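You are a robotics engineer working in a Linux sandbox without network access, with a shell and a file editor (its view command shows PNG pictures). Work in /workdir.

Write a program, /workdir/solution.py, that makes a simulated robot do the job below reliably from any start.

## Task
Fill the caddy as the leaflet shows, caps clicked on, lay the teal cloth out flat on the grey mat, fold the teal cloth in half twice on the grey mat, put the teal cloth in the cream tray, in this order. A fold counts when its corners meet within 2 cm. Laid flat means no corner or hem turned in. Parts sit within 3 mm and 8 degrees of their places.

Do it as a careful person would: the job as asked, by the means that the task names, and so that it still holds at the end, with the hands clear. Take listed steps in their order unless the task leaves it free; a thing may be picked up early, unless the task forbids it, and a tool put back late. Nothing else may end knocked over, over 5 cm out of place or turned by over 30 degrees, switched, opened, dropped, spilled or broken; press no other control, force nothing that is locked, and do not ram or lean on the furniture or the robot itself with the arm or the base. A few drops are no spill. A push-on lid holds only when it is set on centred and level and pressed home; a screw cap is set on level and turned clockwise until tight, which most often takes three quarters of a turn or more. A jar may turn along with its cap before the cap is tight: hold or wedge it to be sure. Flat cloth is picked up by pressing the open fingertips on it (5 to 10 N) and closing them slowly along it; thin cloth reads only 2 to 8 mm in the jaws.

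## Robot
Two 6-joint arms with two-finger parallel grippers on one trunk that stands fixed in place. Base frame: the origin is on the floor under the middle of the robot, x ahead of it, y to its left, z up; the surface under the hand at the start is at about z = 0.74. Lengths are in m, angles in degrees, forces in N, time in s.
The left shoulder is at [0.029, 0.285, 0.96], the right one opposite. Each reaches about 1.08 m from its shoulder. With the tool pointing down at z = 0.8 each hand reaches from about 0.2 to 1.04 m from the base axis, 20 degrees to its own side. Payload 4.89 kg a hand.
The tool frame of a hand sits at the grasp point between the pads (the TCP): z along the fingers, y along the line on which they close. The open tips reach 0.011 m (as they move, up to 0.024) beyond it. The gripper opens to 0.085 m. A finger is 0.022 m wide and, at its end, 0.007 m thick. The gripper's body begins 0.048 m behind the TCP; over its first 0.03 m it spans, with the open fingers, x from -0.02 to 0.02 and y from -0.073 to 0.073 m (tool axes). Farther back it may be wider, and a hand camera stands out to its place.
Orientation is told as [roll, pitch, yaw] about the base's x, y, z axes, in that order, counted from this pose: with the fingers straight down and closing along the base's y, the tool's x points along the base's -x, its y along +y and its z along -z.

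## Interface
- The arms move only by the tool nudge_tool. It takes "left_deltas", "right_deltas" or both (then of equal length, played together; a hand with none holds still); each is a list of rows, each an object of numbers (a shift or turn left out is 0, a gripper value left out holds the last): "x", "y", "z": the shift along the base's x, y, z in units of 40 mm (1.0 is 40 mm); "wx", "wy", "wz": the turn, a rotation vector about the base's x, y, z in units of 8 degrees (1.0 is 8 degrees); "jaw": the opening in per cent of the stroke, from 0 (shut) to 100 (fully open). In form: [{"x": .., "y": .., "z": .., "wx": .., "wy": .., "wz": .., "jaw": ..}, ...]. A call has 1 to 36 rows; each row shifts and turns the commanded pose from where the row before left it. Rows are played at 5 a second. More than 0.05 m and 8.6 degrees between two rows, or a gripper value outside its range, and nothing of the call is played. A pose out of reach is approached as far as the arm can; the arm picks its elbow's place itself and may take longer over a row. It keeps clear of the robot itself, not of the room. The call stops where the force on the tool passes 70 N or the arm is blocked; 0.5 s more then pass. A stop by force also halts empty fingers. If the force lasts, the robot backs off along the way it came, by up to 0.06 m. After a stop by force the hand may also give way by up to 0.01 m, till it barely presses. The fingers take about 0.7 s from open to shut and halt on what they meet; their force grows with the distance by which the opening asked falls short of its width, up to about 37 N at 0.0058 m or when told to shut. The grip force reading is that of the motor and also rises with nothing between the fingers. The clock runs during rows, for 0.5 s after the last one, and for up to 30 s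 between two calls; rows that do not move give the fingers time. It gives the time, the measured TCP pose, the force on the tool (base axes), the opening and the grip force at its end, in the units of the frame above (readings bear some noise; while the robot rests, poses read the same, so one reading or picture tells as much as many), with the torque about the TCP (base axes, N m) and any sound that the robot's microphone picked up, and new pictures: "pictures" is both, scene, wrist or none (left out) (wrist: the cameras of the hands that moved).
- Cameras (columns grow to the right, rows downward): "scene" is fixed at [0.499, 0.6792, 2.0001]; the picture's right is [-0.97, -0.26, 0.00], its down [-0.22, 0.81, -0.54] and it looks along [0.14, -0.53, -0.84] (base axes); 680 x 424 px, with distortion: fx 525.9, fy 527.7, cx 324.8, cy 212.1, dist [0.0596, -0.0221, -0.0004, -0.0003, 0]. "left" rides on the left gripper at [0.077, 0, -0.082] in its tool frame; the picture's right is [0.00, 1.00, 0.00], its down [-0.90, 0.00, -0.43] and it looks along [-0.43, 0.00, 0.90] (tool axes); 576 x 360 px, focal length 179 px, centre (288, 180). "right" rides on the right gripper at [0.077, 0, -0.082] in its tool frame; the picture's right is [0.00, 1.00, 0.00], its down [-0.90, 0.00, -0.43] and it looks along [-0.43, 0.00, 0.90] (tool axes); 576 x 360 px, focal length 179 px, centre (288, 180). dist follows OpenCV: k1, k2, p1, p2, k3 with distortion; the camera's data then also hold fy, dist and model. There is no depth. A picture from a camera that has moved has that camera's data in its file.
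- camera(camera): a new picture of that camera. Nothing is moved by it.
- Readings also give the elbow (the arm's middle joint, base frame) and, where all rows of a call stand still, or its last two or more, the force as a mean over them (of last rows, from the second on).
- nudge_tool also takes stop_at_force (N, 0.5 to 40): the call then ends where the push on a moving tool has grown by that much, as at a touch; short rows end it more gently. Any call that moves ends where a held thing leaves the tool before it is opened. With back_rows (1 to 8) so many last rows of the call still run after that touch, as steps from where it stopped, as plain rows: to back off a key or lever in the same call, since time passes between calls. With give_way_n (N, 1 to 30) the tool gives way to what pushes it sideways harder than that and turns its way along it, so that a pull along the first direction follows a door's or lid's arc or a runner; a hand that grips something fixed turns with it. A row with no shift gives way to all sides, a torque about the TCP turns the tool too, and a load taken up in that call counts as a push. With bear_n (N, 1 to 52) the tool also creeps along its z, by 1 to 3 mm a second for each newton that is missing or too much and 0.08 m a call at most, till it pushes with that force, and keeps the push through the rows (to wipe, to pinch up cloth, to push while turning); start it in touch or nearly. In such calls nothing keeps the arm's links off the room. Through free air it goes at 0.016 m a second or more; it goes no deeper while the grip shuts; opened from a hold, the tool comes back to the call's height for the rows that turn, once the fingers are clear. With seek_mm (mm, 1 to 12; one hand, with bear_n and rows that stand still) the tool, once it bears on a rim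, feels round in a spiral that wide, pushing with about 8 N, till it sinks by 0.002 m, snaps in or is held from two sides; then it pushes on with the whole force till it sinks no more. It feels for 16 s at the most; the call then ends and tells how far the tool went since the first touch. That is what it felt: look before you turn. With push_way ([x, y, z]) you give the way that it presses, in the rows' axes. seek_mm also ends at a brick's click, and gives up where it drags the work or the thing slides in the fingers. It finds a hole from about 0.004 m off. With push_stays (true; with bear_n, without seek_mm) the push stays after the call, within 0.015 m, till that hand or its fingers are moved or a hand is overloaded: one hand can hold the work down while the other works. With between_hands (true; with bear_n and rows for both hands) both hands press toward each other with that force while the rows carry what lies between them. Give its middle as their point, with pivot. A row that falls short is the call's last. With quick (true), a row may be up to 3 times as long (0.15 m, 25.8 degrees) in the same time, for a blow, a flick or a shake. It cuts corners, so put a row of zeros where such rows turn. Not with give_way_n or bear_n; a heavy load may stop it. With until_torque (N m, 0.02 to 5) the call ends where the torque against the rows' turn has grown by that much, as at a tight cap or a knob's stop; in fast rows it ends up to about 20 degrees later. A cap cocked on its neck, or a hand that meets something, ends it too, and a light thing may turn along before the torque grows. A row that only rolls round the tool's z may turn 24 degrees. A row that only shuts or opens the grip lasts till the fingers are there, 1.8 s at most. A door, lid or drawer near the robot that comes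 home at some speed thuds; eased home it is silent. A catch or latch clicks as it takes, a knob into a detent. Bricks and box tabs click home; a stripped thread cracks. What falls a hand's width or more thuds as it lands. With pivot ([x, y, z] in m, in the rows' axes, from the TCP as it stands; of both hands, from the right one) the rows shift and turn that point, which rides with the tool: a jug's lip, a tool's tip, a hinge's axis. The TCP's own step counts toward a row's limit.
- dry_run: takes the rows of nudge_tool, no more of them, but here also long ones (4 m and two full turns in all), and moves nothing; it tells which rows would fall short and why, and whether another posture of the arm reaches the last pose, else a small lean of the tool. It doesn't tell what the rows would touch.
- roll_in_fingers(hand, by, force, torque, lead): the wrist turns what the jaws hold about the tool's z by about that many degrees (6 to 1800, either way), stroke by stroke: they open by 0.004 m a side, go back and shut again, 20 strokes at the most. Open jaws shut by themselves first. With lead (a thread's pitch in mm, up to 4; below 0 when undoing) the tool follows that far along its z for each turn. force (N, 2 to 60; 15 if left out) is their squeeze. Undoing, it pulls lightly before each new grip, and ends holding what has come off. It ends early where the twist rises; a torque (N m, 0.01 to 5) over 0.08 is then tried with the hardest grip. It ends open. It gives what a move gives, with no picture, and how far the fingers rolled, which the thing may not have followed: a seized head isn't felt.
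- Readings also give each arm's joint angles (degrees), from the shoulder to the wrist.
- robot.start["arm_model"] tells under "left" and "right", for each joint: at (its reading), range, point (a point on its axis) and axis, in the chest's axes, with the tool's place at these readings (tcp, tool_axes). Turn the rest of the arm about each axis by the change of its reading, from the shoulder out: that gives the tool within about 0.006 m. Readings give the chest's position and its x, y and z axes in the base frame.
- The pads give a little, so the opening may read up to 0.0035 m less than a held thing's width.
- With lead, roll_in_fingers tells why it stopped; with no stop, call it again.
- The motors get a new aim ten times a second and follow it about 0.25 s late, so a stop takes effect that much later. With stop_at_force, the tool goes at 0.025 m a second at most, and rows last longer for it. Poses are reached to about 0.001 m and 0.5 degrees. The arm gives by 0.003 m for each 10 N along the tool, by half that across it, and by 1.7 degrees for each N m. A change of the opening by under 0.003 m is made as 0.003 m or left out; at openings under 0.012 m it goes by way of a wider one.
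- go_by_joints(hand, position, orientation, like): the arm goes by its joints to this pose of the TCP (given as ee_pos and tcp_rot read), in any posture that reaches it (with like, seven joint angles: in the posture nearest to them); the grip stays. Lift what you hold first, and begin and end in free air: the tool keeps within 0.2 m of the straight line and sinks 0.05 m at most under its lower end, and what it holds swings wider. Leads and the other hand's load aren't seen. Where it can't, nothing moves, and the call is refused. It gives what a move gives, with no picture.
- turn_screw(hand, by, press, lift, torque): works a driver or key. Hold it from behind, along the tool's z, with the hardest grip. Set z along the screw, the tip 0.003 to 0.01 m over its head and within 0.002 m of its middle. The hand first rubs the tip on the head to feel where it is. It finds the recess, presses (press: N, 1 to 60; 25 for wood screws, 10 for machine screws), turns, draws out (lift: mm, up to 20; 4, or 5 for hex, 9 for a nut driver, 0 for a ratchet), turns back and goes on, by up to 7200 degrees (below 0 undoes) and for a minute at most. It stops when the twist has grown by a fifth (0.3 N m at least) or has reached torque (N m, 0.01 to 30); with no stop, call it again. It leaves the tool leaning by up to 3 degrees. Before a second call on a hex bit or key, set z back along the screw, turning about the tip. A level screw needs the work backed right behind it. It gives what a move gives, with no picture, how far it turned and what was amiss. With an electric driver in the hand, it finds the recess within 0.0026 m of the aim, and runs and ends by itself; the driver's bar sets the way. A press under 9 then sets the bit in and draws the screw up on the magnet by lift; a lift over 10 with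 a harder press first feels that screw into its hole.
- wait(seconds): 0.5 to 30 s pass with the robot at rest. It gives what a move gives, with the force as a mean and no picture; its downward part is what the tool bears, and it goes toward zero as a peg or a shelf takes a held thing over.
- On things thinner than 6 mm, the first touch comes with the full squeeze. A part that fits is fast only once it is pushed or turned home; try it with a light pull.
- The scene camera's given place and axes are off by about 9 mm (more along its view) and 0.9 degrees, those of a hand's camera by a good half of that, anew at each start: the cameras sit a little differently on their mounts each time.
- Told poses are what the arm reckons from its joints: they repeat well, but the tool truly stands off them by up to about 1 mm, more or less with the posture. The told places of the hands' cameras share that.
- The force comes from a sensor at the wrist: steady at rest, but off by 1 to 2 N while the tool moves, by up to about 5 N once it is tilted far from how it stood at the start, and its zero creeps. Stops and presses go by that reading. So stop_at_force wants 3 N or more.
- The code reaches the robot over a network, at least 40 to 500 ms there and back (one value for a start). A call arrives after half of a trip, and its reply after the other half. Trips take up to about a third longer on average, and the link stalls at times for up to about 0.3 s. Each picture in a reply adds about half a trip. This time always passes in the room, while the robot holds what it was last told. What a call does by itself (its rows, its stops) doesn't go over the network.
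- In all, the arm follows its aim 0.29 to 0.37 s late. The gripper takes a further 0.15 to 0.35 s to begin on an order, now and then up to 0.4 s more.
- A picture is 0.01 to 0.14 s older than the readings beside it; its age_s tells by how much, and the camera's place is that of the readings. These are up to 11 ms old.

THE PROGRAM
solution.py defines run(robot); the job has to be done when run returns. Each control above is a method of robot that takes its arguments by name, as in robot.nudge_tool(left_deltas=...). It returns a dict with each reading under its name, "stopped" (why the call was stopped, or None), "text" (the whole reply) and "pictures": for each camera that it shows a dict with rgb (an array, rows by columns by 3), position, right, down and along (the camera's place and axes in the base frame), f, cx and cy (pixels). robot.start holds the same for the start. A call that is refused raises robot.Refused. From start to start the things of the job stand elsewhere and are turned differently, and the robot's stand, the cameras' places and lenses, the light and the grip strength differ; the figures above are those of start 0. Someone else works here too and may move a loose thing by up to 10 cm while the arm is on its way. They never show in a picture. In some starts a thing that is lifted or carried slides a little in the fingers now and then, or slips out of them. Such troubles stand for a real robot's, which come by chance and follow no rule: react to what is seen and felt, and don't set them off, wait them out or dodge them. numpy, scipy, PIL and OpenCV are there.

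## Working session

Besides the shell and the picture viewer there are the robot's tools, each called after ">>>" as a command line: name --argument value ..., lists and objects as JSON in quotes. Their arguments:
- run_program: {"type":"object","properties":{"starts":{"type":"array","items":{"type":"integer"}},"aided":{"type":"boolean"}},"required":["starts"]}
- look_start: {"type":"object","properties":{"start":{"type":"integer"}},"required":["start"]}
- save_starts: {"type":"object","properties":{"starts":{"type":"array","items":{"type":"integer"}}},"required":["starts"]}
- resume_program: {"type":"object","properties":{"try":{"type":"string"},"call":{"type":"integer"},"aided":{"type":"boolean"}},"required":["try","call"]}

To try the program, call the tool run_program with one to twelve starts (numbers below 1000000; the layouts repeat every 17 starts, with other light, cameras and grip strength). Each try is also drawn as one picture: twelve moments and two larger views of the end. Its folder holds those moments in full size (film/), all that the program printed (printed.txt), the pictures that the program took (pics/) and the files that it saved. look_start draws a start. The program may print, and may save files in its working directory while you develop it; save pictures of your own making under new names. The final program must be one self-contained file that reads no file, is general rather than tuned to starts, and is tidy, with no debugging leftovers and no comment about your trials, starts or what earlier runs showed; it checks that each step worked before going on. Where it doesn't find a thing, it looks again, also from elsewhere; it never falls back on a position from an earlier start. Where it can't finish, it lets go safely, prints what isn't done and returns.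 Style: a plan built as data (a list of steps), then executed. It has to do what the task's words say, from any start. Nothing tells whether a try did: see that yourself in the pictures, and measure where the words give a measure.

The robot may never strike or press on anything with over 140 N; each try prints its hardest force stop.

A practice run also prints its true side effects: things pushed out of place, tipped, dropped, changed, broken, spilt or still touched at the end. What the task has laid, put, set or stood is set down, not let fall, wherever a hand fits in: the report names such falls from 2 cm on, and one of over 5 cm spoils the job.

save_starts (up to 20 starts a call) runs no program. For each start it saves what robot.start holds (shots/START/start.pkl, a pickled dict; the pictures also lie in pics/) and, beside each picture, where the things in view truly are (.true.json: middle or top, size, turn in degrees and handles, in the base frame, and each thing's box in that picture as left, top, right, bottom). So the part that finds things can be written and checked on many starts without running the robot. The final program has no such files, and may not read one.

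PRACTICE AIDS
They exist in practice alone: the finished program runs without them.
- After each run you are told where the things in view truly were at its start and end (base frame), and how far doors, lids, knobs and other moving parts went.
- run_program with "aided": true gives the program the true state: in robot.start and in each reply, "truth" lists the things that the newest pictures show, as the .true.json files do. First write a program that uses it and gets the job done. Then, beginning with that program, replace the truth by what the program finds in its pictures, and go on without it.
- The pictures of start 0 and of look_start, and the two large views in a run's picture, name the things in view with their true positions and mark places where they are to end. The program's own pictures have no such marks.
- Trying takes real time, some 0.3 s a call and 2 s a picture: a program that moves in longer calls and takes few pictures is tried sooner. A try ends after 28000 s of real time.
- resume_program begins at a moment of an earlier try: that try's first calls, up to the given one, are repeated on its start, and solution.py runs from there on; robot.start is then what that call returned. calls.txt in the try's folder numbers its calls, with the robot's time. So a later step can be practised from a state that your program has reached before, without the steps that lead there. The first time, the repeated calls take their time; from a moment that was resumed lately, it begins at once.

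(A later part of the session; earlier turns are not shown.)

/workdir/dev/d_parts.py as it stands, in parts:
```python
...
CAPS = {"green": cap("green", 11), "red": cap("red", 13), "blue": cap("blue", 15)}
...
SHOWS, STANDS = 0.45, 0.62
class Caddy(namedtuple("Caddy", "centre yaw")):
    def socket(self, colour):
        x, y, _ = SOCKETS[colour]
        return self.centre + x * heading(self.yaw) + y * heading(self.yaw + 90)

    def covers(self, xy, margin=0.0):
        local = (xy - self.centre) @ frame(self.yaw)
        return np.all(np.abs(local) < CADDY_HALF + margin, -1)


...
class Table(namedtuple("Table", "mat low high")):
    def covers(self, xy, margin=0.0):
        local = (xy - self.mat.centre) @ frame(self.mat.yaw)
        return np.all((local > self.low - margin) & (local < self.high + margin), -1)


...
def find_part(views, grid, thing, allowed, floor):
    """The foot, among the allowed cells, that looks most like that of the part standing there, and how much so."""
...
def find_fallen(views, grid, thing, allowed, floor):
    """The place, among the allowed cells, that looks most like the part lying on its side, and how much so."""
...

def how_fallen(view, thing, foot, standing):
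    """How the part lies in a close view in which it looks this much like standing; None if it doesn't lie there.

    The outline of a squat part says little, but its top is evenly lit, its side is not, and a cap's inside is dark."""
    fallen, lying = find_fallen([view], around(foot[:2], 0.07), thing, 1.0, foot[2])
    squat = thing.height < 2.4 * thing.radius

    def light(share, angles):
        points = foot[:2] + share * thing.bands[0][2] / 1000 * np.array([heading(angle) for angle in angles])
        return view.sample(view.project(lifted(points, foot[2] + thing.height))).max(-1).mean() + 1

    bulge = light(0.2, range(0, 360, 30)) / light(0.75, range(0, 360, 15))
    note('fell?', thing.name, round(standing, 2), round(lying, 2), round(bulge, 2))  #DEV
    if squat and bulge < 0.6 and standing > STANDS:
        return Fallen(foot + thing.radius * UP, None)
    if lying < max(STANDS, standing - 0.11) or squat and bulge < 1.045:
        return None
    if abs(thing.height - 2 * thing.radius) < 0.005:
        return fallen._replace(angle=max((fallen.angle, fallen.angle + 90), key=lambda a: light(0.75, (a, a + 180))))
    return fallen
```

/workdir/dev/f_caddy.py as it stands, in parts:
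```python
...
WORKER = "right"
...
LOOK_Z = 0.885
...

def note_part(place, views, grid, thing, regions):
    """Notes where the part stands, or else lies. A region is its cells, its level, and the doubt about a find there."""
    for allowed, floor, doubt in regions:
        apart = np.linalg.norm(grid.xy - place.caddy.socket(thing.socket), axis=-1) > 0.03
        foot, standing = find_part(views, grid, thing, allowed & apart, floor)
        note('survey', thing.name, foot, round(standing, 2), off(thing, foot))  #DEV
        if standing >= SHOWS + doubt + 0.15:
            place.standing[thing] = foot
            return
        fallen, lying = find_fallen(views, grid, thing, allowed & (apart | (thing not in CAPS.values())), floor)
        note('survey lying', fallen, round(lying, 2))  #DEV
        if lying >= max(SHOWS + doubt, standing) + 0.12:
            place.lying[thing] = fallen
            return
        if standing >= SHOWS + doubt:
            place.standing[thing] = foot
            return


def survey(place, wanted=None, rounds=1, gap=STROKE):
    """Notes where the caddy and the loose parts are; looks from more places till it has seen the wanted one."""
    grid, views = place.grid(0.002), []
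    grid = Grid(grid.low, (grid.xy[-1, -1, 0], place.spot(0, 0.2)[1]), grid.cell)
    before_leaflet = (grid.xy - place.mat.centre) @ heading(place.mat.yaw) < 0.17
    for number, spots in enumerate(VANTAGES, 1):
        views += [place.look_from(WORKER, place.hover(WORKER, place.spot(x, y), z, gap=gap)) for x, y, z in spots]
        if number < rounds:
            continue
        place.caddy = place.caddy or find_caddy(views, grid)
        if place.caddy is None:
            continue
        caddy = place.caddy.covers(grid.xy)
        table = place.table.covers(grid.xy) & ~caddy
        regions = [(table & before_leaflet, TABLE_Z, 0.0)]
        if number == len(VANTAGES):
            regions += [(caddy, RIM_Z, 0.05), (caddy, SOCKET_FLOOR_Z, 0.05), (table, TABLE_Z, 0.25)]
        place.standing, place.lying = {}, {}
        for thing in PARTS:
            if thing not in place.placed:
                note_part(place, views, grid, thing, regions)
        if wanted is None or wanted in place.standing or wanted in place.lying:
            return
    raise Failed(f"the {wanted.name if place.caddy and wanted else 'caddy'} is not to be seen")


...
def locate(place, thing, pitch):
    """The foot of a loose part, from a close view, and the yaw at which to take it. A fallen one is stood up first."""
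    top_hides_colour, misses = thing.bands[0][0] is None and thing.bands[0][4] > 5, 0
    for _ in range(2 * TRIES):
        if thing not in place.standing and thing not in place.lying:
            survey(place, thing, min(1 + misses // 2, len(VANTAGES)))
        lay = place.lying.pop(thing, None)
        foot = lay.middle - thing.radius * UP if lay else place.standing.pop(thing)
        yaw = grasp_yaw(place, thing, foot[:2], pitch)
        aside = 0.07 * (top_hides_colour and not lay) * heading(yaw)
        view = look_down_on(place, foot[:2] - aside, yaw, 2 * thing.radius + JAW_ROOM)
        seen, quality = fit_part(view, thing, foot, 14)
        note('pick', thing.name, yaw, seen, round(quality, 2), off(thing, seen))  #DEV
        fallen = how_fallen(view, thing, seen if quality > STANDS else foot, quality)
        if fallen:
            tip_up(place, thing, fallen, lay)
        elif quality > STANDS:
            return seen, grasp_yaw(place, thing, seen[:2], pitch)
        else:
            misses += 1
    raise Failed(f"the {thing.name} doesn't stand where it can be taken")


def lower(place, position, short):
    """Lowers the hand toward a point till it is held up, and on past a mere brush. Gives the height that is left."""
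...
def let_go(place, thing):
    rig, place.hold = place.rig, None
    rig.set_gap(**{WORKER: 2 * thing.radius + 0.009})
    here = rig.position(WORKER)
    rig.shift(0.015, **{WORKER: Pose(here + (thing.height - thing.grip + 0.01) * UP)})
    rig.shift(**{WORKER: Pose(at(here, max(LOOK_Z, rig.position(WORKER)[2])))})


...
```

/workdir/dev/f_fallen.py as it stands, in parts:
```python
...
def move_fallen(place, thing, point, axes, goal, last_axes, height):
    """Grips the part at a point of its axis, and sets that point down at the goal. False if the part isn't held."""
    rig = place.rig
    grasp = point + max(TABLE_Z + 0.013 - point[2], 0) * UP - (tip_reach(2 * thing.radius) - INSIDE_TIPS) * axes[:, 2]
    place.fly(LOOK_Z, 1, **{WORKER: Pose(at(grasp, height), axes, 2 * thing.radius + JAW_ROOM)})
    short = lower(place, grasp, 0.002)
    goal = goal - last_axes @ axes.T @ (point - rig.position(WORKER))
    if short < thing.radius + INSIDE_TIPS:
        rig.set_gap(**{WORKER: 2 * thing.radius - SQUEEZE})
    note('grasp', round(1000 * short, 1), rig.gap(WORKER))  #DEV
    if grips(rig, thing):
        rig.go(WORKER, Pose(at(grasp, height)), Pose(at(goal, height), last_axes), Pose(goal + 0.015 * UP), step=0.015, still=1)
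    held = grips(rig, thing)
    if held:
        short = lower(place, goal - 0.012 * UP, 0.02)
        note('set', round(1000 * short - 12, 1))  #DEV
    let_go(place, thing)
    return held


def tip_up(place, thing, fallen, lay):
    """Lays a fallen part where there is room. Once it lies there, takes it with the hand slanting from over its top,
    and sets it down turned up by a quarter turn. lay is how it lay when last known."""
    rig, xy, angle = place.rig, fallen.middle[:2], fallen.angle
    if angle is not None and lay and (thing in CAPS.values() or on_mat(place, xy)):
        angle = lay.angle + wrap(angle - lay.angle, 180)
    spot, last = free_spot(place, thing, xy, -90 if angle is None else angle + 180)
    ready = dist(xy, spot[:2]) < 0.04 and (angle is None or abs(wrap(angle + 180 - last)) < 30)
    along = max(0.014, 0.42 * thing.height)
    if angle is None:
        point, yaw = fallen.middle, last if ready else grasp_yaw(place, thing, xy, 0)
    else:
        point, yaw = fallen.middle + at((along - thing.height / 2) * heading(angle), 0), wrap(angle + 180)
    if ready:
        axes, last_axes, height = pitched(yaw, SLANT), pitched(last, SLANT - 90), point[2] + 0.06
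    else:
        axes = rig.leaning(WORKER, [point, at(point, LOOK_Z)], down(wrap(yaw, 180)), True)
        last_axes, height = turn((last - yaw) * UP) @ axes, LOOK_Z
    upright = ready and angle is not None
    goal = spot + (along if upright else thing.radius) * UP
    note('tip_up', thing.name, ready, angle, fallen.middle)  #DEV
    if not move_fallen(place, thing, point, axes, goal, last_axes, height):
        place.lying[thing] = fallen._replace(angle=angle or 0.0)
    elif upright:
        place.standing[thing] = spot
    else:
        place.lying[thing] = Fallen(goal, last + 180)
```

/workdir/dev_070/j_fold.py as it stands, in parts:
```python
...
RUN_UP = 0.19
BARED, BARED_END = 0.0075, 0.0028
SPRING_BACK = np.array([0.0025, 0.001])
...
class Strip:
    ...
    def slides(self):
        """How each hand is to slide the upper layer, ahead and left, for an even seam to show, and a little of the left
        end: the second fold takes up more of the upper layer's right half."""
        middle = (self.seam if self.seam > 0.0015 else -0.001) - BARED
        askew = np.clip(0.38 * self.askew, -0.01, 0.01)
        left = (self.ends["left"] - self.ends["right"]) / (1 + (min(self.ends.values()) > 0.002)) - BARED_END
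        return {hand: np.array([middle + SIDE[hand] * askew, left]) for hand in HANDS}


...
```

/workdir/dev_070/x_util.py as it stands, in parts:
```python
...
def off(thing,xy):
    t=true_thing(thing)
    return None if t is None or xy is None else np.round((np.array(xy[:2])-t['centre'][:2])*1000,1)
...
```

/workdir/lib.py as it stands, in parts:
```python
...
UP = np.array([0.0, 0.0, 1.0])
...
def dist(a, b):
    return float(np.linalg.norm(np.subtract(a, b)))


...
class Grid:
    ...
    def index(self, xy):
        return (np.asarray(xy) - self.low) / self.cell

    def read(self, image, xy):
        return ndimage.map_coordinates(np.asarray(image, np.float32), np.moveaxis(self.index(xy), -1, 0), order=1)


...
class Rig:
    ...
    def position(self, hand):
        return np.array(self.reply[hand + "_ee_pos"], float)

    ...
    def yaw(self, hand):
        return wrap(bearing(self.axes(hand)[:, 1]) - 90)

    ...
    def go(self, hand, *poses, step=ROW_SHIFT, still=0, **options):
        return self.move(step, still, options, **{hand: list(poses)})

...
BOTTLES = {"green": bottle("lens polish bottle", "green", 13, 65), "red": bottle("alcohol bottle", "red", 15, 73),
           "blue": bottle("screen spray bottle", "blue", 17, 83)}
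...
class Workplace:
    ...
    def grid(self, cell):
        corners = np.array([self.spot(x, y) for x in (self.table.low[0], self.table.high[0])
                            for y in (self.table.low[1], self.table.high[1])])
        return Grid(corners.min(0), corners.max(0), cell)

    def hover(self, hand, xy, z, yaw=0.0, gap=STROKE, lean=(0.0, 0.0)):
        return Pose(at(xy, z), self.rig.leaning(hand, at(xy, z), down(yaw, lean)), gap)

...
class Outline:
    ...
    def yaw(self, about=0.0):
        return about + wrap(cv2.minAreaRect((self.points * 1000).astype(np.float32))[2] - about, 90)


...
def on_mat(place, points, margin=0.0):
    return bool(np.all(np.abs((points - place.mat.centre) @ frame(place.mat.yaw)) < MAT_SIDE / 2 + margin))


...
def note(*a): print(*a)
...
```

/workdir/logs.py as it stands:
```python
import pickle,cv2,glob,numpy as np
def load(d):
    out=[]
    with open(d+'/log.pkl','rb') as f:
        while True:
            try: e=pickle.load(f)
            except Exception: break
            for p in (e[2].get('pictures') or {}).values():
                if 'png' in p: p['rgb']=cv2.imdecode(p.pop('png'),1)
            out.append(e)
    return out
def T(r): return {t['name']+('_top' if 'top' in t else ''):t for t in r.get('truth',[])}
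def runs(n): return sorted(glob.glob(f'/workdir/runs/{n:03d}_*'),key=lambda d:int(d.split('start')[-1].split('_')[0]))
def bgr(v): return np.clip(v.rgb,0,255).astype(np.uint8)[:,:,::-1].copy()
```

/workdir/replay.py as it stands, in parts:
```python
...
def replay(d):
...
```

View /workdir/v/a.png

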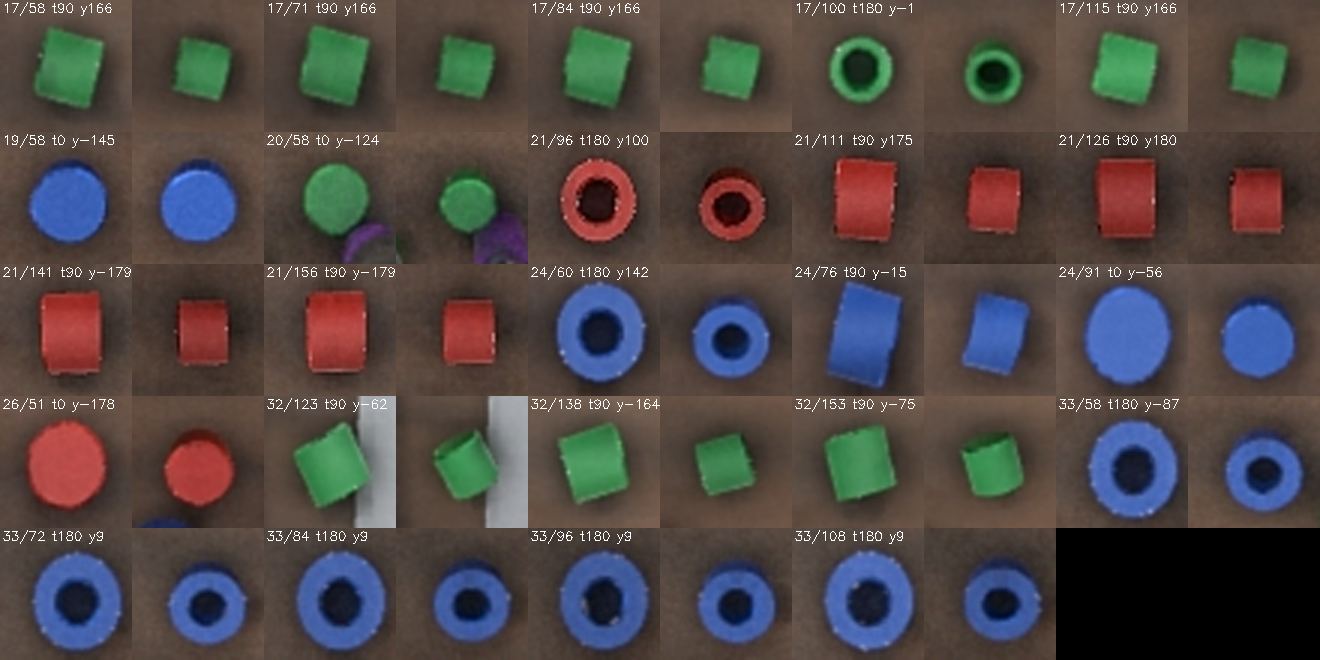

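```bash
cd /workdir; grep -E "^(10[2-9]|11[0-5]) " runs/072_start29/log.txt | cut -c1-420; echo; grep -E "^(7[5-9]|8[0-9]) " runs/072_start21/log.txt | cut -c1-320; ls runs/072_start21/pics | grep png | tr '\n' ' '; cat dev/c_rig.py dev/e_room.py
```

```text
102 211.5 nudge fly<capped  R [0.836, -0.0796, 0.813] [0.2, -34.9, 104.8] F[-0.6, -1.2, -1.0] g0.0378 0.1 
103 214.9 nudge lower<move_fallen  R [0.8339, -0.0797, 0.7674] [0.1, -34.9, 104.8] F[-0.8, -1.0, -0.5] g0.0378 0.0 
104 216.6 nudge set_gap<move_fallen  R [0.8347, -0.0801, 0.7679] [0.0, -34.9, 104.8] F[0.13, -1.21, 0.48] g0.0211 40.8 
105 221.3 nudge move_fallen<tip_up  R [0.8275, -0.0593, 0.7949] [0.1, 55.0, 104.9] F[-1.1, 0.3, 0.6] g0.0211 39.8 
106 223.5 nudge lower<move_fallen  R [0.8283, -0.0598, 0.7795] [0.1, 55.0, 105.0] F[-0.4, 0.2, 1.4] g0.0211 39.9 stopped in row 7 (right hand): TOUCH
107 225.0 nudge set_gap<let_go  R [0.8283, -0.0598, 0.7795] [0.1, 55.0, 105.0] F[-0.79, 0.22, 0.89] g0.0312 0.1 
108 226.7 nudge shift<let_go  R [0.8285, -0.0592, 0.8349] [0.1, 55.0, 104.9] F[-1.0, -0.2, 0.3] g0.0312 0.1 
109 228.0 nudge shift<let_go  R [0.8283, -0.0603, 0.8845] [0.1, 55.0, 105.0] F[-0.5, 0.5, 0.0] g0.0312 0.0 
110 230.0 nudge fly<capped  R [0.8277, -0.0626, 0.8841] [-5.7, 51.9, 93.7] F[-0.7, 0.3, 0.4] g0.0378 0.1 right hand out of reach, approached as far as the arm can: row 2 (row 2: joint 3 at its end (1 is at the shoulder); short by 0.002 m and 7.0 degrees)
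111  camer look_from<look_down_on right 
112 231.9 nudge pick_up<set_in_socket  R [0.8265, -0.0628, 0.8845] [-6.7, 50.9, 91.6] F[-1.1, 0.2, 0.1] g0.0378 0.0 right hand out of reach, approached as far as the arm can: row 1 (row 1: joint 3 at its end (1 is at the shoulder); short by 0.001 m and 6.0 degrees)
113  camer pick_up<set_in_socket right 
114 238.1 nudge lower<pick_up  R [0.8341, -0.0758, 0.788] [-6.4, 51.0, 91.6] F[-0.6, 0.6, 0.9] g0.0378 0.1 
115 239.5 nudge pick_up<set_in_socket  R [0.8328, -0.0756, 0.7885] [-11.7, 45.4, 78.6] F[-0.5, 0.3, 0.2] g0.0378 0.0 right hand out of reach, approached as far as the arm can: row 2 (row 2: joint 3 at its end (1 is at the shoulder); short by 0.001 m and 4.0 degrees)

75 140.7 nudge fly<capped  R [0.8256, -0.1313, 0.8189] [-0.2, -35.0, -75.1] F[0.6, 0.8, -1.1] g0.0501 0.1 
76 143.8 nudge lower<move_fallen  R [0.8243, -0.1311, 0.7736] [-0.3, -35.0, -75.1] F[0.2, 0.5, -1.1] g0.0501 0.1 
77 145.4 nudge set_gap<move_fallen  R [0.8244, -0.131, 0.7738] [-0.2, -35.0, -75.1] F[0.34, 0.3, -0.6] g0.0328 35.5 
78 149.9 nudge move_fallen<tip_up  R [0.8253, -0.1385, 0.8014] [-0.3, 54.9, -75.7] F[-0.1, -0.6, -1.4] g0.0328 35.6 
79 151.8 nudge lower<move_fallen  R [0.8258, -0.1392, 0.7859] [-0.2, 54.9, -75.7] F[-0.5, -1.4, 0.9] g0.0328 36.2 stopped in row 6 (right hand): TOUCH
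80 153.2 nudge set_gap<let_go  R [0.8258, -0.1392, 0.7859] [-0.2, 54.9, -75.6] F[-0.18, -1.52, 0.02] g0.0428 0.0 
81 154.7 nudge shift<let_go  R [0.8258, -0.139, 0.8336] [-0.3, 54.9, -75.7] F[-0.8, -1.8, -0.9] g0.0428 0.1 
82 155.9 nudge shift<let_go  R [0.8258, -0.1391, 0.885] [0.0, 54.8, -75.1] F[-0.3, -0.9, -0.8] g0.0428 0.1 
83 159.2 nudge fly<capped  R [0.9, -0.1239, 0.8851] [0.0, 0.3, 0.1] F[-0.3, -0.3, -1.0] g0.0501 0.1 
84  camer look_from<look_down_on right 
85 163.7 nudge fly<capped  R [0.8256, -0.1413, 0.8194] [0.1, -35.0, -90.3] F[1.5, -0.4, -1.9] g0.0501 0.1 
86 166.4 nudge lower<move_fallen  R [0.8259, -0.1399, 0.7874] [0.1, -34.9, -90.3] F[1.0, 0.3, -0.4] g0.0501 0.0 stopped in row 11 (right hand): TOUCH
87 167.6 nudge lower<move_fallen  R [0.8268, -0.14, 0.7875] [0.1, -34.9, -90.3] F[1.1, 0.1, -0.9] g0.0501 0.1 stopped in row 3 (right hand): TOUCH
88 169.1 nudge set_gap<move_fallen  R [0.8257, -0.1404, 0.7876] [0.1, -34.9, -90.3] F[0.6, 0.21, -1.11] g0.0389 30.2 
89 170.5 nudge set_gap<let_go  R [0.8257, -0.1403, 0.7877] [0.4, -35.3, -90.5] F[0.72, -0.13, -1.58] g0.0428 0.0 
000_left.png 000_right.png 000_scene.png 002_left.png 003_right.png 006_left.png 007_right.png 009_left.png 010_right.png 013_left.png 014_right.png 016_left.png 017_right.png 020_right.png 022_right.png 024_right.png 027_right.png 030_right.png 032_right.png 034_right.png 041_right.png 046_scene.png 048_right.png 050_right.png 053_right.png 055_right.png 058_right.png 060_right.png 062_right.png 065_right.png 067_right.png 070_right.png 072_right.png 074_right.png 077_right.png 090_right.png 102_right.png 113_right.png 122_right.png 132_right.png 141_right.png 153_right.png 163_right.png 175_right.png 185_right.png 195_right.png 197_right.png # ----------------------------------------------------------------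 moving the arms

Pose = namedtuple("Pose", "position axes gap", defaults=(None, None))
ROW_SHIFT, ROW_TURN, MOST_ROWS = 0.04, 8.0, 36


class Rig:
    """The robot, driven by absolute poses."""

    def __init__(self, robot):
        self.robot = robot
        self.reply = robot.start
        self.snaps = 0
        self.cameras = {name: Camera() for name in HANDS + ("scene",)}
        self.models = {hand: ArmModel(robot.start["arm_model"][hand], robot.start["chest position"],
                                      robot.start["chest axes"]) for hand in HANDS}

    def position(self, hand):
        return np.array(self.reply[hand + "_ee_pos"], float)

    def axes(self, hand):
        return Rotation.from_euler("xyz", self.reply[hand + "_tcp_rot"], degrees=True).as_matrix() @ FINGERS_DOWN

    def gap(self, hand):
        return self.reply[hand + "_finger_gap"]

    def force(self, hand):
        return np.array(self.reply.get(hand + "_mean force", self.reply[hand + "_contact_force"]), float)

    def reaches(self, hand, position, axes):
        model = self.models[hand]
        return model.solve(np.asarray(position), axes, model.zero) is not None

    def leaning(self, hand, positions, axes, level=False):
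        """The axes, leant away from the shoulder no more than it takes to reach all the positions.

        With level, both finger tips stay equally high."""
        positions = np.atleast_2d(positions)
        hinge = at(-across(unit(positions.mean(0)[:2] - self.models[hand].points[0, :2])), 0)
        if level:
            hinge = axes[:, 1] * np.sign(hinge @ axes[:, 1])
        for degrees in range(0, 56, 5):
            leant = turn(hinge * degrees) @ axes
            if all(self.reaches(hand, p, leant) for p in positions):
                return leant
        return self.leaning(hand, positions, axes) if level else leant

    def yaw(self, hand):
        return wrap(bearing(self.axes(hand)[:, 1]) - 90)

    def rows(self, paths, step, still):
        """Rows that take each hand through its poses; the hands pass their n-th poses together."""
        now = {hand: Pose(self.position(hand), self.axes(hand), self.gap(hand)) for hand in paths}
        rows = {hand: [] for hand in paths}
        for k in range(max(map(len, paths.values()))):
            legs = {}
            for hand, path in paths.items():
                goal, here = path[min(k, len(path) - 1)], now[hand]
                now[hand] = Pose(*(old if new is None else new for old, new in zip(here, goal)))
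                legs[hand] = (now[hand].position - here.position, self.twist(here.axes, now[hand].axes), goal.gap)
            count = max(1, *(int(np.ceil(max(np.linalg.norm(shift) / step, np.linalg.norm(twist) / ROW_TURN) - 1e-6))
                             for shift, twist, _ in legs.values()))
            for hand, (shift, twist, gap) in legs.items():
                row = dict(zip(("x", "y", "z", "wx", "wy", "wz"),
                               (np.r_[shift / ROW_SHIFT, twist / ROW_TURN] / count).tolist()))
                if gap is not None:
                    row["jaw"] = float(np.clip(100 * gap / STROKE, 0, 100))
                rows[hand] += [dict(row) for _ in range(count)]
        return {hand: rows[hand] + [{} for _ in range(still)] for hand in paths}

    @staticmethod
    def twist(start, goal):
        """The turn between two tool attitudes that doesn't pass the end of the wrist's range."""
        vector = rotvec(goal @ start.T)
        change = bearing(-goal[:, 0]) - bearing(-start[:, 0])
        if abs(change) > 170 and change * vector[2] < 0 and np.linalg.norm(vector) > 90:
            return vector - 360 * unit(vector)
        return vector

    def play(self, rows, **options):
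        count = len(next(iter(rows.values())))
        for first in range(0, count, MOST_ROWS):
            part = {hand + "_deltas": own[first:first + MOST_ROWS] for hand, own in rows.items()}
            self.reply = self.robot.nudge_tool(**part, **options)
            self.snaps += any(sound in str(self.reply.get("heard")) for sound in ("snap", "click"))
            if self.reply["stopped"] or "out of reach" in self.reply["text"]:
                return False
        return True

    def move(self, step=ROW_SHIFT, still=0, options=None, **paths):
        """Moves hands through poses (one or a list each); False if the robot stopped on the way."""
        paths = {hand: [path] if isinstance(path, Pose) else path for hand, path in paths.items()}
        return self.play(self.rows(paths, step, still), **(options or {}))

    def go(self, hand, *poses, step=ROW_SHIFT, still=0, **options):
        return self.move(step, still, options, **{hand: list(poses)})

    def felt_leave(self):
        return "left the tool" in (self.reply["stopped"] or "")

    def shift(self, step=ROW_SHIFT, still=0, **poses):
        """Moves hands to one pose each, also past a stop for something that left the fingers."""
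        for _ in range(4):
            arrived = self.move(step, still, **poses)
            if arrived or not self.felt_leave():
                return arrived
        return False

    def set_gap(self, **gaps):
        rows = {hand: [{"jaw": float(np.clip(100 * gap / STROKE, 0, 100))}] for hand, gap in gaps.items()}
        if not self.play(rows):
            self.play(rows)

    def view(self, name, picture):
        return View(picture, self.cameras[name], self.gap(name) if name in HANDS else None)

    def look(self, name):
        return self.view(name, self.robot.camera(camera=name)["pictures"][name])


# ---------------------------------------------------------------- the workplace

TRAVEL_Z = 0.93


class Workplace:
    """The robot and what it knows of the table."""

    def __init__(self, robot):
        self.rig = Rig(robot)
        self.mat = self.table = self.caddy = self.tray = None
        self.hold = self.free_corner = None
        self.standing, self.lying, self.placed = {}, {}, {}

    def spot(self, ahead, left):
        """A point of the table, counted from the middle of the mat."""
        return self.mat.centre + frame(self.mat.yaw) @ [ahead, left]

    def grid(self, cell):
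        corners = np.array([self.spot(x, y) for x in (self.table.low[0], self.table.high[0])
                            for y in (self.table.low[1], self.table.high[1])])
        return Grid(corners.min(0), corners.max(0), cell)

    def hover(self, hand, xy, z, yaw=0.0, gap=STROKE, lean=(0.0, 0.0)):
        return Pose(at(xy, z), self.rig.leaning(hand, at(xy, z), down(yaw, lean)), gap)

    def travel(self, hand, pose, height=TRAVEL_Z):
        """The way to a pose over everything that stands on the table."""
        here, goal = self.rig.position(hand), pose.position
        if dist(here[:2], goal[:2]) < 0.01:
            return [pose]
        way = []
        if here[2] < height - 0.01:
            way.append(Pose(at(here, height), self.rig.leaning(hand, at(here, height), self.rig.axes(hand))))
        if goal[2] < height - 0.01:
            way.append(Pose(at(goal, height), self.rig.leaning(hand, at(goal, height), pose.axes), pose.gap))
        return way + [pose]

    def fly(self, height=TRAVEL_Z, still=0, **poses):
        for _ in range(3):
            paths = {hand: self.travel(hand, pose, height) for hand, pose in poses.items()}
            if self.rig.move(still=still, **paths) or not self.rig.felt_leave():
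                return

    def look_from(self, hand, pose, height=TRAVEL_Z):
        self.fly(height, 1, **{hand: pose})
        return self.rig.look(hand)

    def parked(self, hand, gap=STROKE):
        return self.hover(hand, self.spot(-0.17, 0.38 * SIDE[hand]), 1.0, gap=gap)


def get_bearings(place):
    """Finds the mat and the table, and learns on the mat's edges how the hand cameras sit."""
    rig = place.rig
    views = [rig.view(name, picture) for name, picture in rig.robot.start["pictures"].items()]
    for ahead in (0.45, 0.6, 0.7):
        place.mat = find_mat(views)
        if place.mat:
            break
        rig.move(still=1, **{hand: place.hover(hand, (ahead, 0.25 * SIDE[hand]), 1.1) for hand in HANDS})
        views = [rig.look(name) for name in rig.cameras]
    if not place.mat:
        raise Failed("the grey mat is not to be seen")

    views, mats = {hand: [] for hand in HANDS}, {}
    for shift in (0.0, 0.03, -0.04):
        for ahead, out, z, yaw, lean in ((-0.04, 0.17, 1.0, 0, 0), (-0.04, 0.17, 0.94, 75, 0), (0.0, 0.17, 0.89, 0, -20),
                                         (-0.04, 0.17, 0.94, -75, 0), (-0.1, 0.3, 0.98, 0, -10)):
            rig.move(still=2, **{hand: place.hover(hand, place.spot(ahead + shift, out * SIDE[hand]), z, yaw * SIDE[hand],
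                                                   lean=(lean, 0)) for hand in HANDS})
            for hand in HANDS:
                views[hand].append(rig.look(hand))
        place.mat = find_mat(views["left"] + views["right"]) or place.mat
        mats = {hand: calibrate(rig.cameras[hand], views[hand], place.mat) for hand in HANDS}
        if all(mats.values()):
            place.mat = Square(*np.array([np.mean(values, 0) for values in zip(*mats.values())], object))
            place.table = find_table(views["left"] + views["right"], place.mat)
            note(place.mat, place.table[1:], [rig.cameras[h].mount for h in HANDS])  #DEV
            return
    raise Failed("the hand cameras can't be lined up on the mat")
```

```bash
cd /workdir; python3 -c "
import cv2,numpy as np
fs=['runs/072_start21/pics/%03d_right.png'%k for k in (90,102,113)]
ims=[cv2.resize(cv2.imread(f)[20:300,130:446],None,fx=1.4,fy=1.4) for f in fs]
cv2.imwrite('v/a.png',np.hstack(ims))
"; grep -n "def colour" -A32 dev/b_view.py; grep -n "class ArmModel" -A45 dev/a_geom.py
```

```text
69:    def colour(self, name):
70-        """How surely each pixel has this colour, from 0 to 1."""
71-        if name not in self.colours:
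72-            hue, saturation, value = cv2.split(cv2.cvtColor(cv2.GaussianBlur(self.rgb, (0, 0), 0.5), cv2.COLOR_RGB2HSV))
73-            if name == "pale":
74-                likeness = ramp(saturation, 0.26, 0.14) * ramp(value, 70, 100)
75-            elif name == "wood":
76-                likeness = ramp(np.abs(wrap(hue - 18)), 25, 15) * ramp(saturation, 0.18, 0.26) * ramp(value, 35, 55)
77-            elif name == "cream":
78-                likeness = ramp(np.abs(wrap(hue - 46)), 22, 14) * ramp(saturation, 0.04, 0.09) * ramp(value, 55, 85)
79-            elif name == "dark":
80-                likeness = ramp(value, 95, 70) * ramp(saturation * value, 26, 16)
81-            elif name == "edge":
82-                likeness = ramp(cv2.morphologyEx(np.log(value * (1 - saturation) + 10), cv2.MORPH_GRADIENT, disc(1)), 0.04, 0.2)
83-            else:
84-                middle, width, least = HUES[name]
85-                likeness = (ramp(np.abs(wrap(hue - middle)), 1.3 * width, 0.7 * width)
86-                            * ramp(saturation, least - 0.09, least + 0.09) * ramp(saturation * value, 8, 20))
87-            self.colours[name] = likeness.astype(np.float32)
88-        return self.colours[name]
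89-
90-    def project(self, points, mount=None):
91-        axes, origin = (self.axes, self.origin) if mount is None else self.pose(mount)
92-        q = (np.asarray(points) - origin) @ axes
93-        flat = q[..., :2] / np.maximum(q[..., 2:], 1e-4)
94-        r2 = np.minimum((flat ** 2).sum(-1, keepdims=True), 1.5)
95-        return flat * (1 + self.radial[0] * r2 + self.radial[1] * r2 ** 2) * self.focal + self.centre
96-
97-    def rays(self, pixels, mount=None):
98-        axes = self.axes if mount is None else self.pose(mount)[0]
99-        flat = (np.asarray(pixels, float) - self.centre) / self.focal
100-        r2 = (flat ** 2).sum(-1, keepdims=True)
101-        flat = flat / (1 + self.radial[0] * r2 + self.radial[1] * r2 ** 2)
81:class ArmModel:
82-    """Kinematics of one arm, to tell beforehand which poses it reaches."""
83-
84-    def __init__(self, model, chest_position, chest_axes):
85-        chest = np.array(chest_axes, float).T
86-        self.used = [i for i, axis in enumerate(model["axis"]) if np.any(axis)]
87-        self.zero = np.array(model["at"])[self.used]
88-        self.range = np.array(model["range"])[self.used]
89-        self.points = np.array(model["point"])[self.used] @ chest.T + chest_position
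90-        self.axes = np.array(model["axis"])[self.used] @ chest.T
91-        self.tcp = chest @ model["tcp"] + chest_position
92-        self.tool = chest @ np.array(model["tool_axes"]).T
93-
94-    def forward(self, joints):
95-        rotation, shift, axes, points = np.eye(3), np.zeros(3), [], []
96-        for step, axis, point in zip(turn(self.axes * (joints - self.zero)[:, None]), self.axes, self.points):
97-            axes.append(rotation @ axis)
98-            points.append(rotation @ point + shift)
99-            shift = shift + rotation @ (point - step @ point)
100-            rotation = rotation @ step
101-        return rotation @ self.tcp + shift, rotation @ self.tool, np.array(axes), np.array(points)
102-
103-    def solve(self, position, axes, joints):
104-        """Joint angles for the pose, near the given ones; None if it is out of easy reach."""
105-        for _ in range(40):
106-            tcp, tool, joint_axes, points = self.forward(joints)
107-            error = np.r_[position - tcp, 0.3 * np.radians(rotvec(axes @ tool.T))]
108-            if np.linalg.norm(error) < 3e-4:
109-                within = np.all((joints > self.range[:, 0] + 3) & (joints < self.range[:, 1] - 3))
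110-                return joints if within and joints[2] > 16 and 20 < joints[4] < 160 else None
111-            jacobian = np.vstack([np.cross(joint_axes, tcp - points).T, 0.3 * joint_axes.T])
112-            step = np.degrees(np.linalg.solve(jacobian.T @ jacobian + 1e-4 * np.eye(6), jacobian.T @ error))
113-            joints = joints + step * min(1.0, 20 / np.abs(step).max())
114-        return None
115-
116-
```

View /workdir/v/a.png

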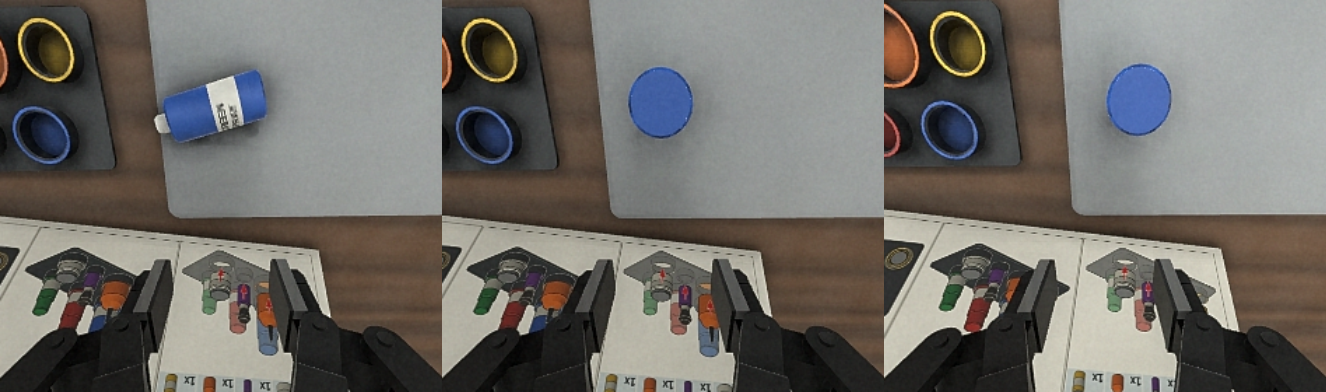

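```bash
cd /workdir; python3 - <<'E'
import re
def sub(f,a,b):
    s=open(f).read(); assert s.count(a)==1,(f,a,s.count(a)); open(f,'w').write(s.replace(a,b))
sub('dev/f_fallen.py','(thing in CAPS.values() or on_mat(place, xy))','(thing in CAPS.values() or thing.socket == "pale" and on_mat(place, xy))')
sub('dev/f_fallen.py','''        short = lower(place, goal - 0.012 * UP, 0.02)
        note('set', round(1000 * short - 12, 1))  #DEV
    let_go(place, thing)
''','''        lower(place, goal - 0.012 * UP, 0.02)
    let_go(place, thing)
    rig.go(WORKER, place.hover(WORKER, rig.position(WORKER)[:2], LOOK_Z, rig.yaw(WORKER)))
''')
s=open('dev/f_caddy.py').read()
a=s.index('def note_part'); b=s.index('def survey')
s=s[:a]+'''def note_part(place, views, grid, thing, regions):
    """Notes where the part stands, or else lies. A region is its cells, its level, and the doubt about a find there."""
    apart, finds = np.linalg.norm(grid.xy - place.caddy.socket(thing.socket), axis=-1) > 0.03, []
    for allowed, floor, doubt in regions:
        foot, quality = find_part(views, grid, thing, allowed & apart, floor)
        note('survey', thing.name, foot, round(quality, 2), off(thing, foot))  #DEV
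        finds.append((quality - doubt, place.standing, foot))
        if quality - doubt >= SHOWS + 0.15:
            break
        fallen, quality = find_fallen(views, grid, thing, allowed & (apart | (thing not in CAPS.values())), floor)
        note('survey lying', fallen, round(quality, 2))  #DEV
        finds.append((quality - doubt - 0.12, place.lying, fallen))
    quality, notes, where = max(finds, key=lambda f: f[0])
    if quality >= SHOWS:
        notes[thing] = where


'''+s[b:]
open('dev/f_caddy.py','w').write(s)
sub('dev/f_caddy.py','caddy = place.caddy.covers(grid.xy)\n','caddy = place.caddy.covers(grid.xy, 0.006)\n')
sub('dev/f_caddy.py','''        fallen = how_fallen(view, thing, seen if quality > STANDS else foot, quality)
        if fallen:
            tip_up(place, thing, fallen, lay)
        elif quality > STANDS:
''','''        least = max(STANDS, thing.match * (dist(foot[:2], place.caddy.socket(thing.socket)) < 0.04))
        fallen = how_fallen(view, thing, seen if quality > least else foot, quality, least)
        if fallen:
            tip_up(place, thing, fallen, lay)
        elif quality > least:
''')
sub('dev/d_parts.py','def how_fallen(view, thing, foot, standing):','def how_fallen(view, thing, foot, standing, least):')
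sub('dev/d_parts.py','bulge < 0.6 and standing > STANDS','bulge < 0.6 and standing > least')
sub('dev/d_parts.py','if lying < max(STANDS, standing - 0.11)','if lying < max(least, standing - 0.11)')
sub('dev/j_fold.py','BARED, BARED_END = 0.0075, 0.0028','BARED, BARED_TAPER, BARED_END = 0.0075, 0.0025, 0.0052')
sub('dev/j_fold.py','0.38 * self.askew','0.38 * (self.askew - BARED_TAPER)')
E
./mk.sh dev/x_util.py; cat t_stack.py; cat replay.py | head -40; cat t_sum.py
```

```text
import re,pickle,os,glob
from replay import *
if not os.path.exists('v/stack70.pkl'):
    out=[]
    for d in sorted(glob.glob('runs/070_*')):
        txt=open(d+'/log.txt').read(); ms=list(re.finditer(r'# (\d+) GAP ([\d.]+) \[[^\]]*\] \[([^\]]*)\] (-?\d+)',txt))
        if not ms: continue
        place,L,view=replay(d)
        for m in ms:
            n=int(m[1])-1; t=logs.T(L[n][2])['teal cloth']; out.append((d[-3:],float(m[2]),view(n),np.array(m[3].split(),float),int(m[4]),np.array(t['own_corners'])))
    pickle.dump(out,open('v/stack70.pkl','wb'))
ims=[]
for s,G,v,corner,inward,c in pickle.load(open('v/stack70.pkl','rb')):
    ax=frame(inward+45); uv=np.stack(np.mgrid[-.012:.048:.0003,.012:-.048:-.0003],-1); xy=corner+uv@ax.T; px=v.project(lifted(xy,CLOTH_Z))
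    lg=np.log(v.sample(px)[:200,:200,1]+1); md=np.median(lg[120:,120:]); im=cv2.cvtColor(np.clip(128+(lg-md)*400,0,255).astype(np.uint8),cv2.COLOR_GRAY2BGR)
    for p in c:
        q=(v.on_plane(v.project(p),CLOTH_Z)-corner)@ax; cv2.circle(im,(int((.012-q[1])/.0003),int((q[0]+.012)/.0003)),3,(255,0,255) if p[2]==c[:,2].max() else (0,200,0),1)
    im=im[::-1].copy(); cv2.putText(im,f'{s} G{G} s{1000*max(dist(a,b) for a in c for b in c):.0f}',(60,14),0,.45,(0,255,255)); ims.append(im)
while len(ims)%8: ims.append(ims[0]*0)
cv2.imwrite('v/a.png',np.vstack([np.hstack(ims[i:i+8]) for i in range(0,len(ims),8)]))
import logs,lib,numpy as np
from lib import *
lib.note=lambda *a:None
def replay(d):
    L=logs.load(d)
    class Fake:
        start=L[0][2]; n=0
        def __getattr__(s,name):
            def call(**k):
                s.n+=1; return L[s.n][2]
            return call
    place=Workplace(Fake()); get_bearings(place)
    def view(n):
        (name,pic),=L[n][2]['pictures'].items()
        k=max(i for i in range(n) if 'left_finger_gap' in L[i][2])
        return View(pic,place.rig.cameras[name],L[k][2][name+'_finger_gap'] if name!='scene' else None)
    return place,L,view
import re,glob,sys,numpy as np,itertools
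def spread(line):
    c=np.array([[float(v) for v in m] for m in re.findall(r'\((-?\d+), (-?\d+), (?:np.float64\()?(-?[\d.]+)',line)])
    return int(round(max(np.linalg.norm(a-b) for a,b in itertools.combinations(c,2))))
for f in sorted(glob.glob(f'/workdir/runs/{sys.argv[1]}_*/log.txt')):
    out=[]; last=''; t0=0
    for l in open(f):
        if not l.startswith('# '): continue
        w=l.split(); k=w[2]
        if k=='DONE':
            if w[3] in('get_bearings','measure_caddy','set_in_socket','put_cap_on','fold_once','put_in_tray'): continue
            out.append(f"[{w[3].split('_')[-1]} #{w[1]} {float(w[4]):.0f}]")
        elif k=='TRUE':
            last=w[3]
            if last=='laid': out.append(w[5])
            if last=='heap': out.append('H')
            if last=='hem': out.append('h')
            if last=='trail': out.append('t')
            if last=='bare': out.append('b')
        elif k=='TAUTEN': out.append('T')
        elif k=='curl': out.append(f'c{w[3][0]}{float(w[4]):.0f}/{w[5]}')
        elif k=='GAP': out.append('G'+w[3])
        elif k=='intray': out.append('@'+re.sub(r'\s+',' ',l.split('at')[-1].strip()))
        elif k in('LOST','END','FAILED','SLIP','UNPINCH','SNAG'): out.append('!'+w[1]+' '+k[:2]+' '+' '.join(w[3:])[:24]+'!')
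        elif k=='ERR' and last in('fold2','tray'): out.append(f'{last[0]}{spread(l)}')
    print(f.split('start')[1][:-8],' '.join(out))
```

```bash
cd /workdir; python3 t_stack.py; python3 t_sum.py 070; python3 - <<'E'
from replay import *
import json
place,L,view=replay('runs/072_start21')
v=view(73)
print(how_fallen(v,BOTTLES['blue'],np.array([.823,-.12,.742]),.5,.62))
E
```

```text
124 !74 SL [ 0.8689 -0.3128 0.782 ]!
125 !78 SN [-0.0748 -0.4421 13.2087! !207 SN [ 0.4864 0.176 13.8998]! [caddy #238 412] 0.27 H t 0.87 h 0.95 h 0.98 cl-3/1 cr-1/4 [flat #397 740] b b f13 G5.5 [again #450 849] f13 @[0.0068 0.0022] -7 t10 G3.5 !480 EN Untidy('forced tray')! 0.26 t t t 0.96 cl12/15 cr-2/1 h !605 LO the hand doesn't get to ! 0.96 cl12/15 cr-2/1 h 0.99 cl5/1 cr0/4 T 1.0 [flat #678 1276] b b b b b f18 G8.5 [again #755 1418] f18 @[0.0097 0.0049] -5 t15 G4.5 [tray #785 1474] [caddy #789 1478]
128 [caddy #234 346] 0.17 H t t 0.82 h 0.96 cl-1/1 cr-2/1 T 0.96 h 0.97 cl-3/1 cr4/3 T 0.95 h 0.97 cl8/10 cr7/1 T 0.9 h 1.0 cl7/10 cr-1/1 T 1.0 [flat #564 930] b b b f17 G12.0 [again #624 1041] f17 @[0.0131 0.0125] -5 t16 G11.5 [tray #654 1092] [caddy #658 1097]
129 !117 SL [ 0.7456 -0.3035 0.7704]! !236 SN [-0.1665 0.1795 12.5981]! [caddy #268 450] 0.2 H t t t t t 1.0 cl-4/1 cr3/1 T 1.0 [flat #439 811] b b b !485 EN forced unpinch! !485 UN ! b f18 G4.0 [again #517 965] f18 @[0.0033 0.0068] -9 t19 G3.0 !547 EN Untidy('forced tray')! 0.27 t t t t 0.98 cl4/4 cr6/9 T 1.0 [flat #705 1349] b b b f13 G10.0 [again #765 1472] f13 @[0.0029 0.0036] -8 t14 G9.5 [tray #795 1526] [caddy #799 1531]
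130 [caddy #247 451] 0.26 H t t t t 1.0 cl6/8 cr6/9 h 1.0 cl11/13 cr8/9 h !438 LO the hand doesn't get to ! 1.0 cl11/13 cr8/9 h 0.99 cl-8/1 cr2/3 [flat #499 974] b b b b !553 UN ! b f17 G18.5 !585 EN Untidy("the corners of t! 0.27 H t 0.98 cl5/6 cr-3/1 T 0.99 [flat #687 1360] b b b f14 G12.0 [again #747 1486] f14 @[ 0.0005 -0.0007] -14 t17 G5.5 [tray #777 1544] [caddy #781 1550]
131 [caddy #254 418] 0.21 H t t t t t 0.97 h 0.99 cl2/5 cr3/1 [flat #485 894] b b b f12 G9.5 [again #546 1020] f12 @[0.0069 0.0051] -5 t14 G9.0 !576 EN Untidy('forced tray')! 0.27 t t 0.99 cl5/6 cr0/2 T 0.99 [flat #696 1304] b b b b f16 G14.5 [again #764 1437] f16 @[0.0116 0.0093] -4 t17 G16.5 [tray #794 1490] [caddy #798 1495]
134 !40 SN [-0.4383 -0.2785 12.8988! [caddy #236 355] 0.28 H t 0.98 cl7/11 cr4/5 h 1.0 cl-2/1 cr7/9 T 1.0 [flat #387 620] b b b !433 EN forced unpinch! !433 UN ! b f23 G10.0 [again #465 764] f23 @[ 0.0024 -0.0043] -4 t20 G15.5 !495 EN Untidy('forced tray')! 0.27 t t 0.98 cl0/1 cr7/3 T 0.99 [flat #614 1029] b b b f20 G6.0 [again #674 1137] f20 @[0.0053 0.0044] -6 t17 G3.0 [tray #704 1186] [caddy #708 1191]
135 !207 SN [ 0.6381 0.1683 11.6987]! [caddy #238 454] 0.2 H t t t 1.0 cl3/6 cr-1/1 T 1.0 h 1.0 cl0/3 cr4/6 [flat #458 951] b b b f10 G4.5 [again #520 1086] f10 @[0.0119 0.0116] 0 t12 G4.0 [tray #550 1148] [caddy #554 1153]
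136 [caddy #236 386] 0.27 H t 0.98 h 0.99 cl-3/1 cr-0/1 T 1.0 [flat #374 658] b b b f12 G0.0 !434 EN Untidy('forced mat')! 0.26 H t 1.0 cl-3/1 cr11/12 [flat #522 931] b b b f18 G0.0 [again #583 1047] f18 @[0.0067 0.0068] -5 t21 G10.0 [tray #613 1101] [caddy #617 1106]
137 [caddy #235 426] 0.2 H t t t t t t 0.97 cl5/11 cr4/8 h !458 LO the hand doesn't get to ! 0.97 cl6/11 cr4/8 h !475 LO the hand doesn't get to ! 0.97 cl6/11 cr4/8 h 0.98 cl7/11 cr2/7 T 0.91 h 0.97 cl9/10 cr6/12 h 0.95 h 1.0 cl0/1 cr9/1 T 1.0 [flat #690 1364] b b b b b b b f39 G8.5 [again #786 1540] f39 @[-0.012 -0.0056] -18 t38 G3.5 [tray #816 1604] [caddy #820 1608]
138 [caddy #234 360] 0.23 H t t 1.0 cl-2/1 cr-2/1 T 0.91 h 1.0 cl-0/2 cr-2/2 [flat #405 678] b b b f20 G0.0 [again #467 795] f20 @[ 0.0048 -0.0033] -3 t18 G0.0 !497 EN Untidy('forced tray')! 0.27 t t 1.0 cl-2/1 cr-2/2 [flat #607 1064] b b b f15 G0.0 [again #669 1180] f15 @[-0.0041 -0.0056] -14 t8 G8.0 [tray #699 1235] [caddy #703 1240]
139 [caddy #250 375] 0.18 H t t 0.8 h 1.0 cl-2/1 cr-0/2 [flat #394 646] b b b f16 G10.0 [again #454 753] f16 @[-0.0047 -0.0017] -20 t18 G4.5 !484 EN Untidy('forced tray')! 0.26 t t t t t t t t !649 LO the cloth doesn't hang o! 0.23 H t t t 0.9 h 0.98 cl15/18 cr7/1 h !848 LO the hand doesn't get to ! 0.98 cl15/18 cr8/1 h 0.98 cl-3/2 cr10/13 T 0.98 [flat #923 1614] b b b f17 G0.0 [again #983 1720] f17 @[-0.0068 -0.002 ] -16 t18 G7.0 [tray #1013 1774] [caddy #1017 1779]Traceback (most recent call last):
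  File "<stdin>", line 4, in <module>
  File "/workdir/replay.py", line 14, in view
    (name,pic),=L[n][2]['pictures'].items()
    ^^^^^^^^^^^
ValueError: not enough values to unpack (expected 1, got 0)
```

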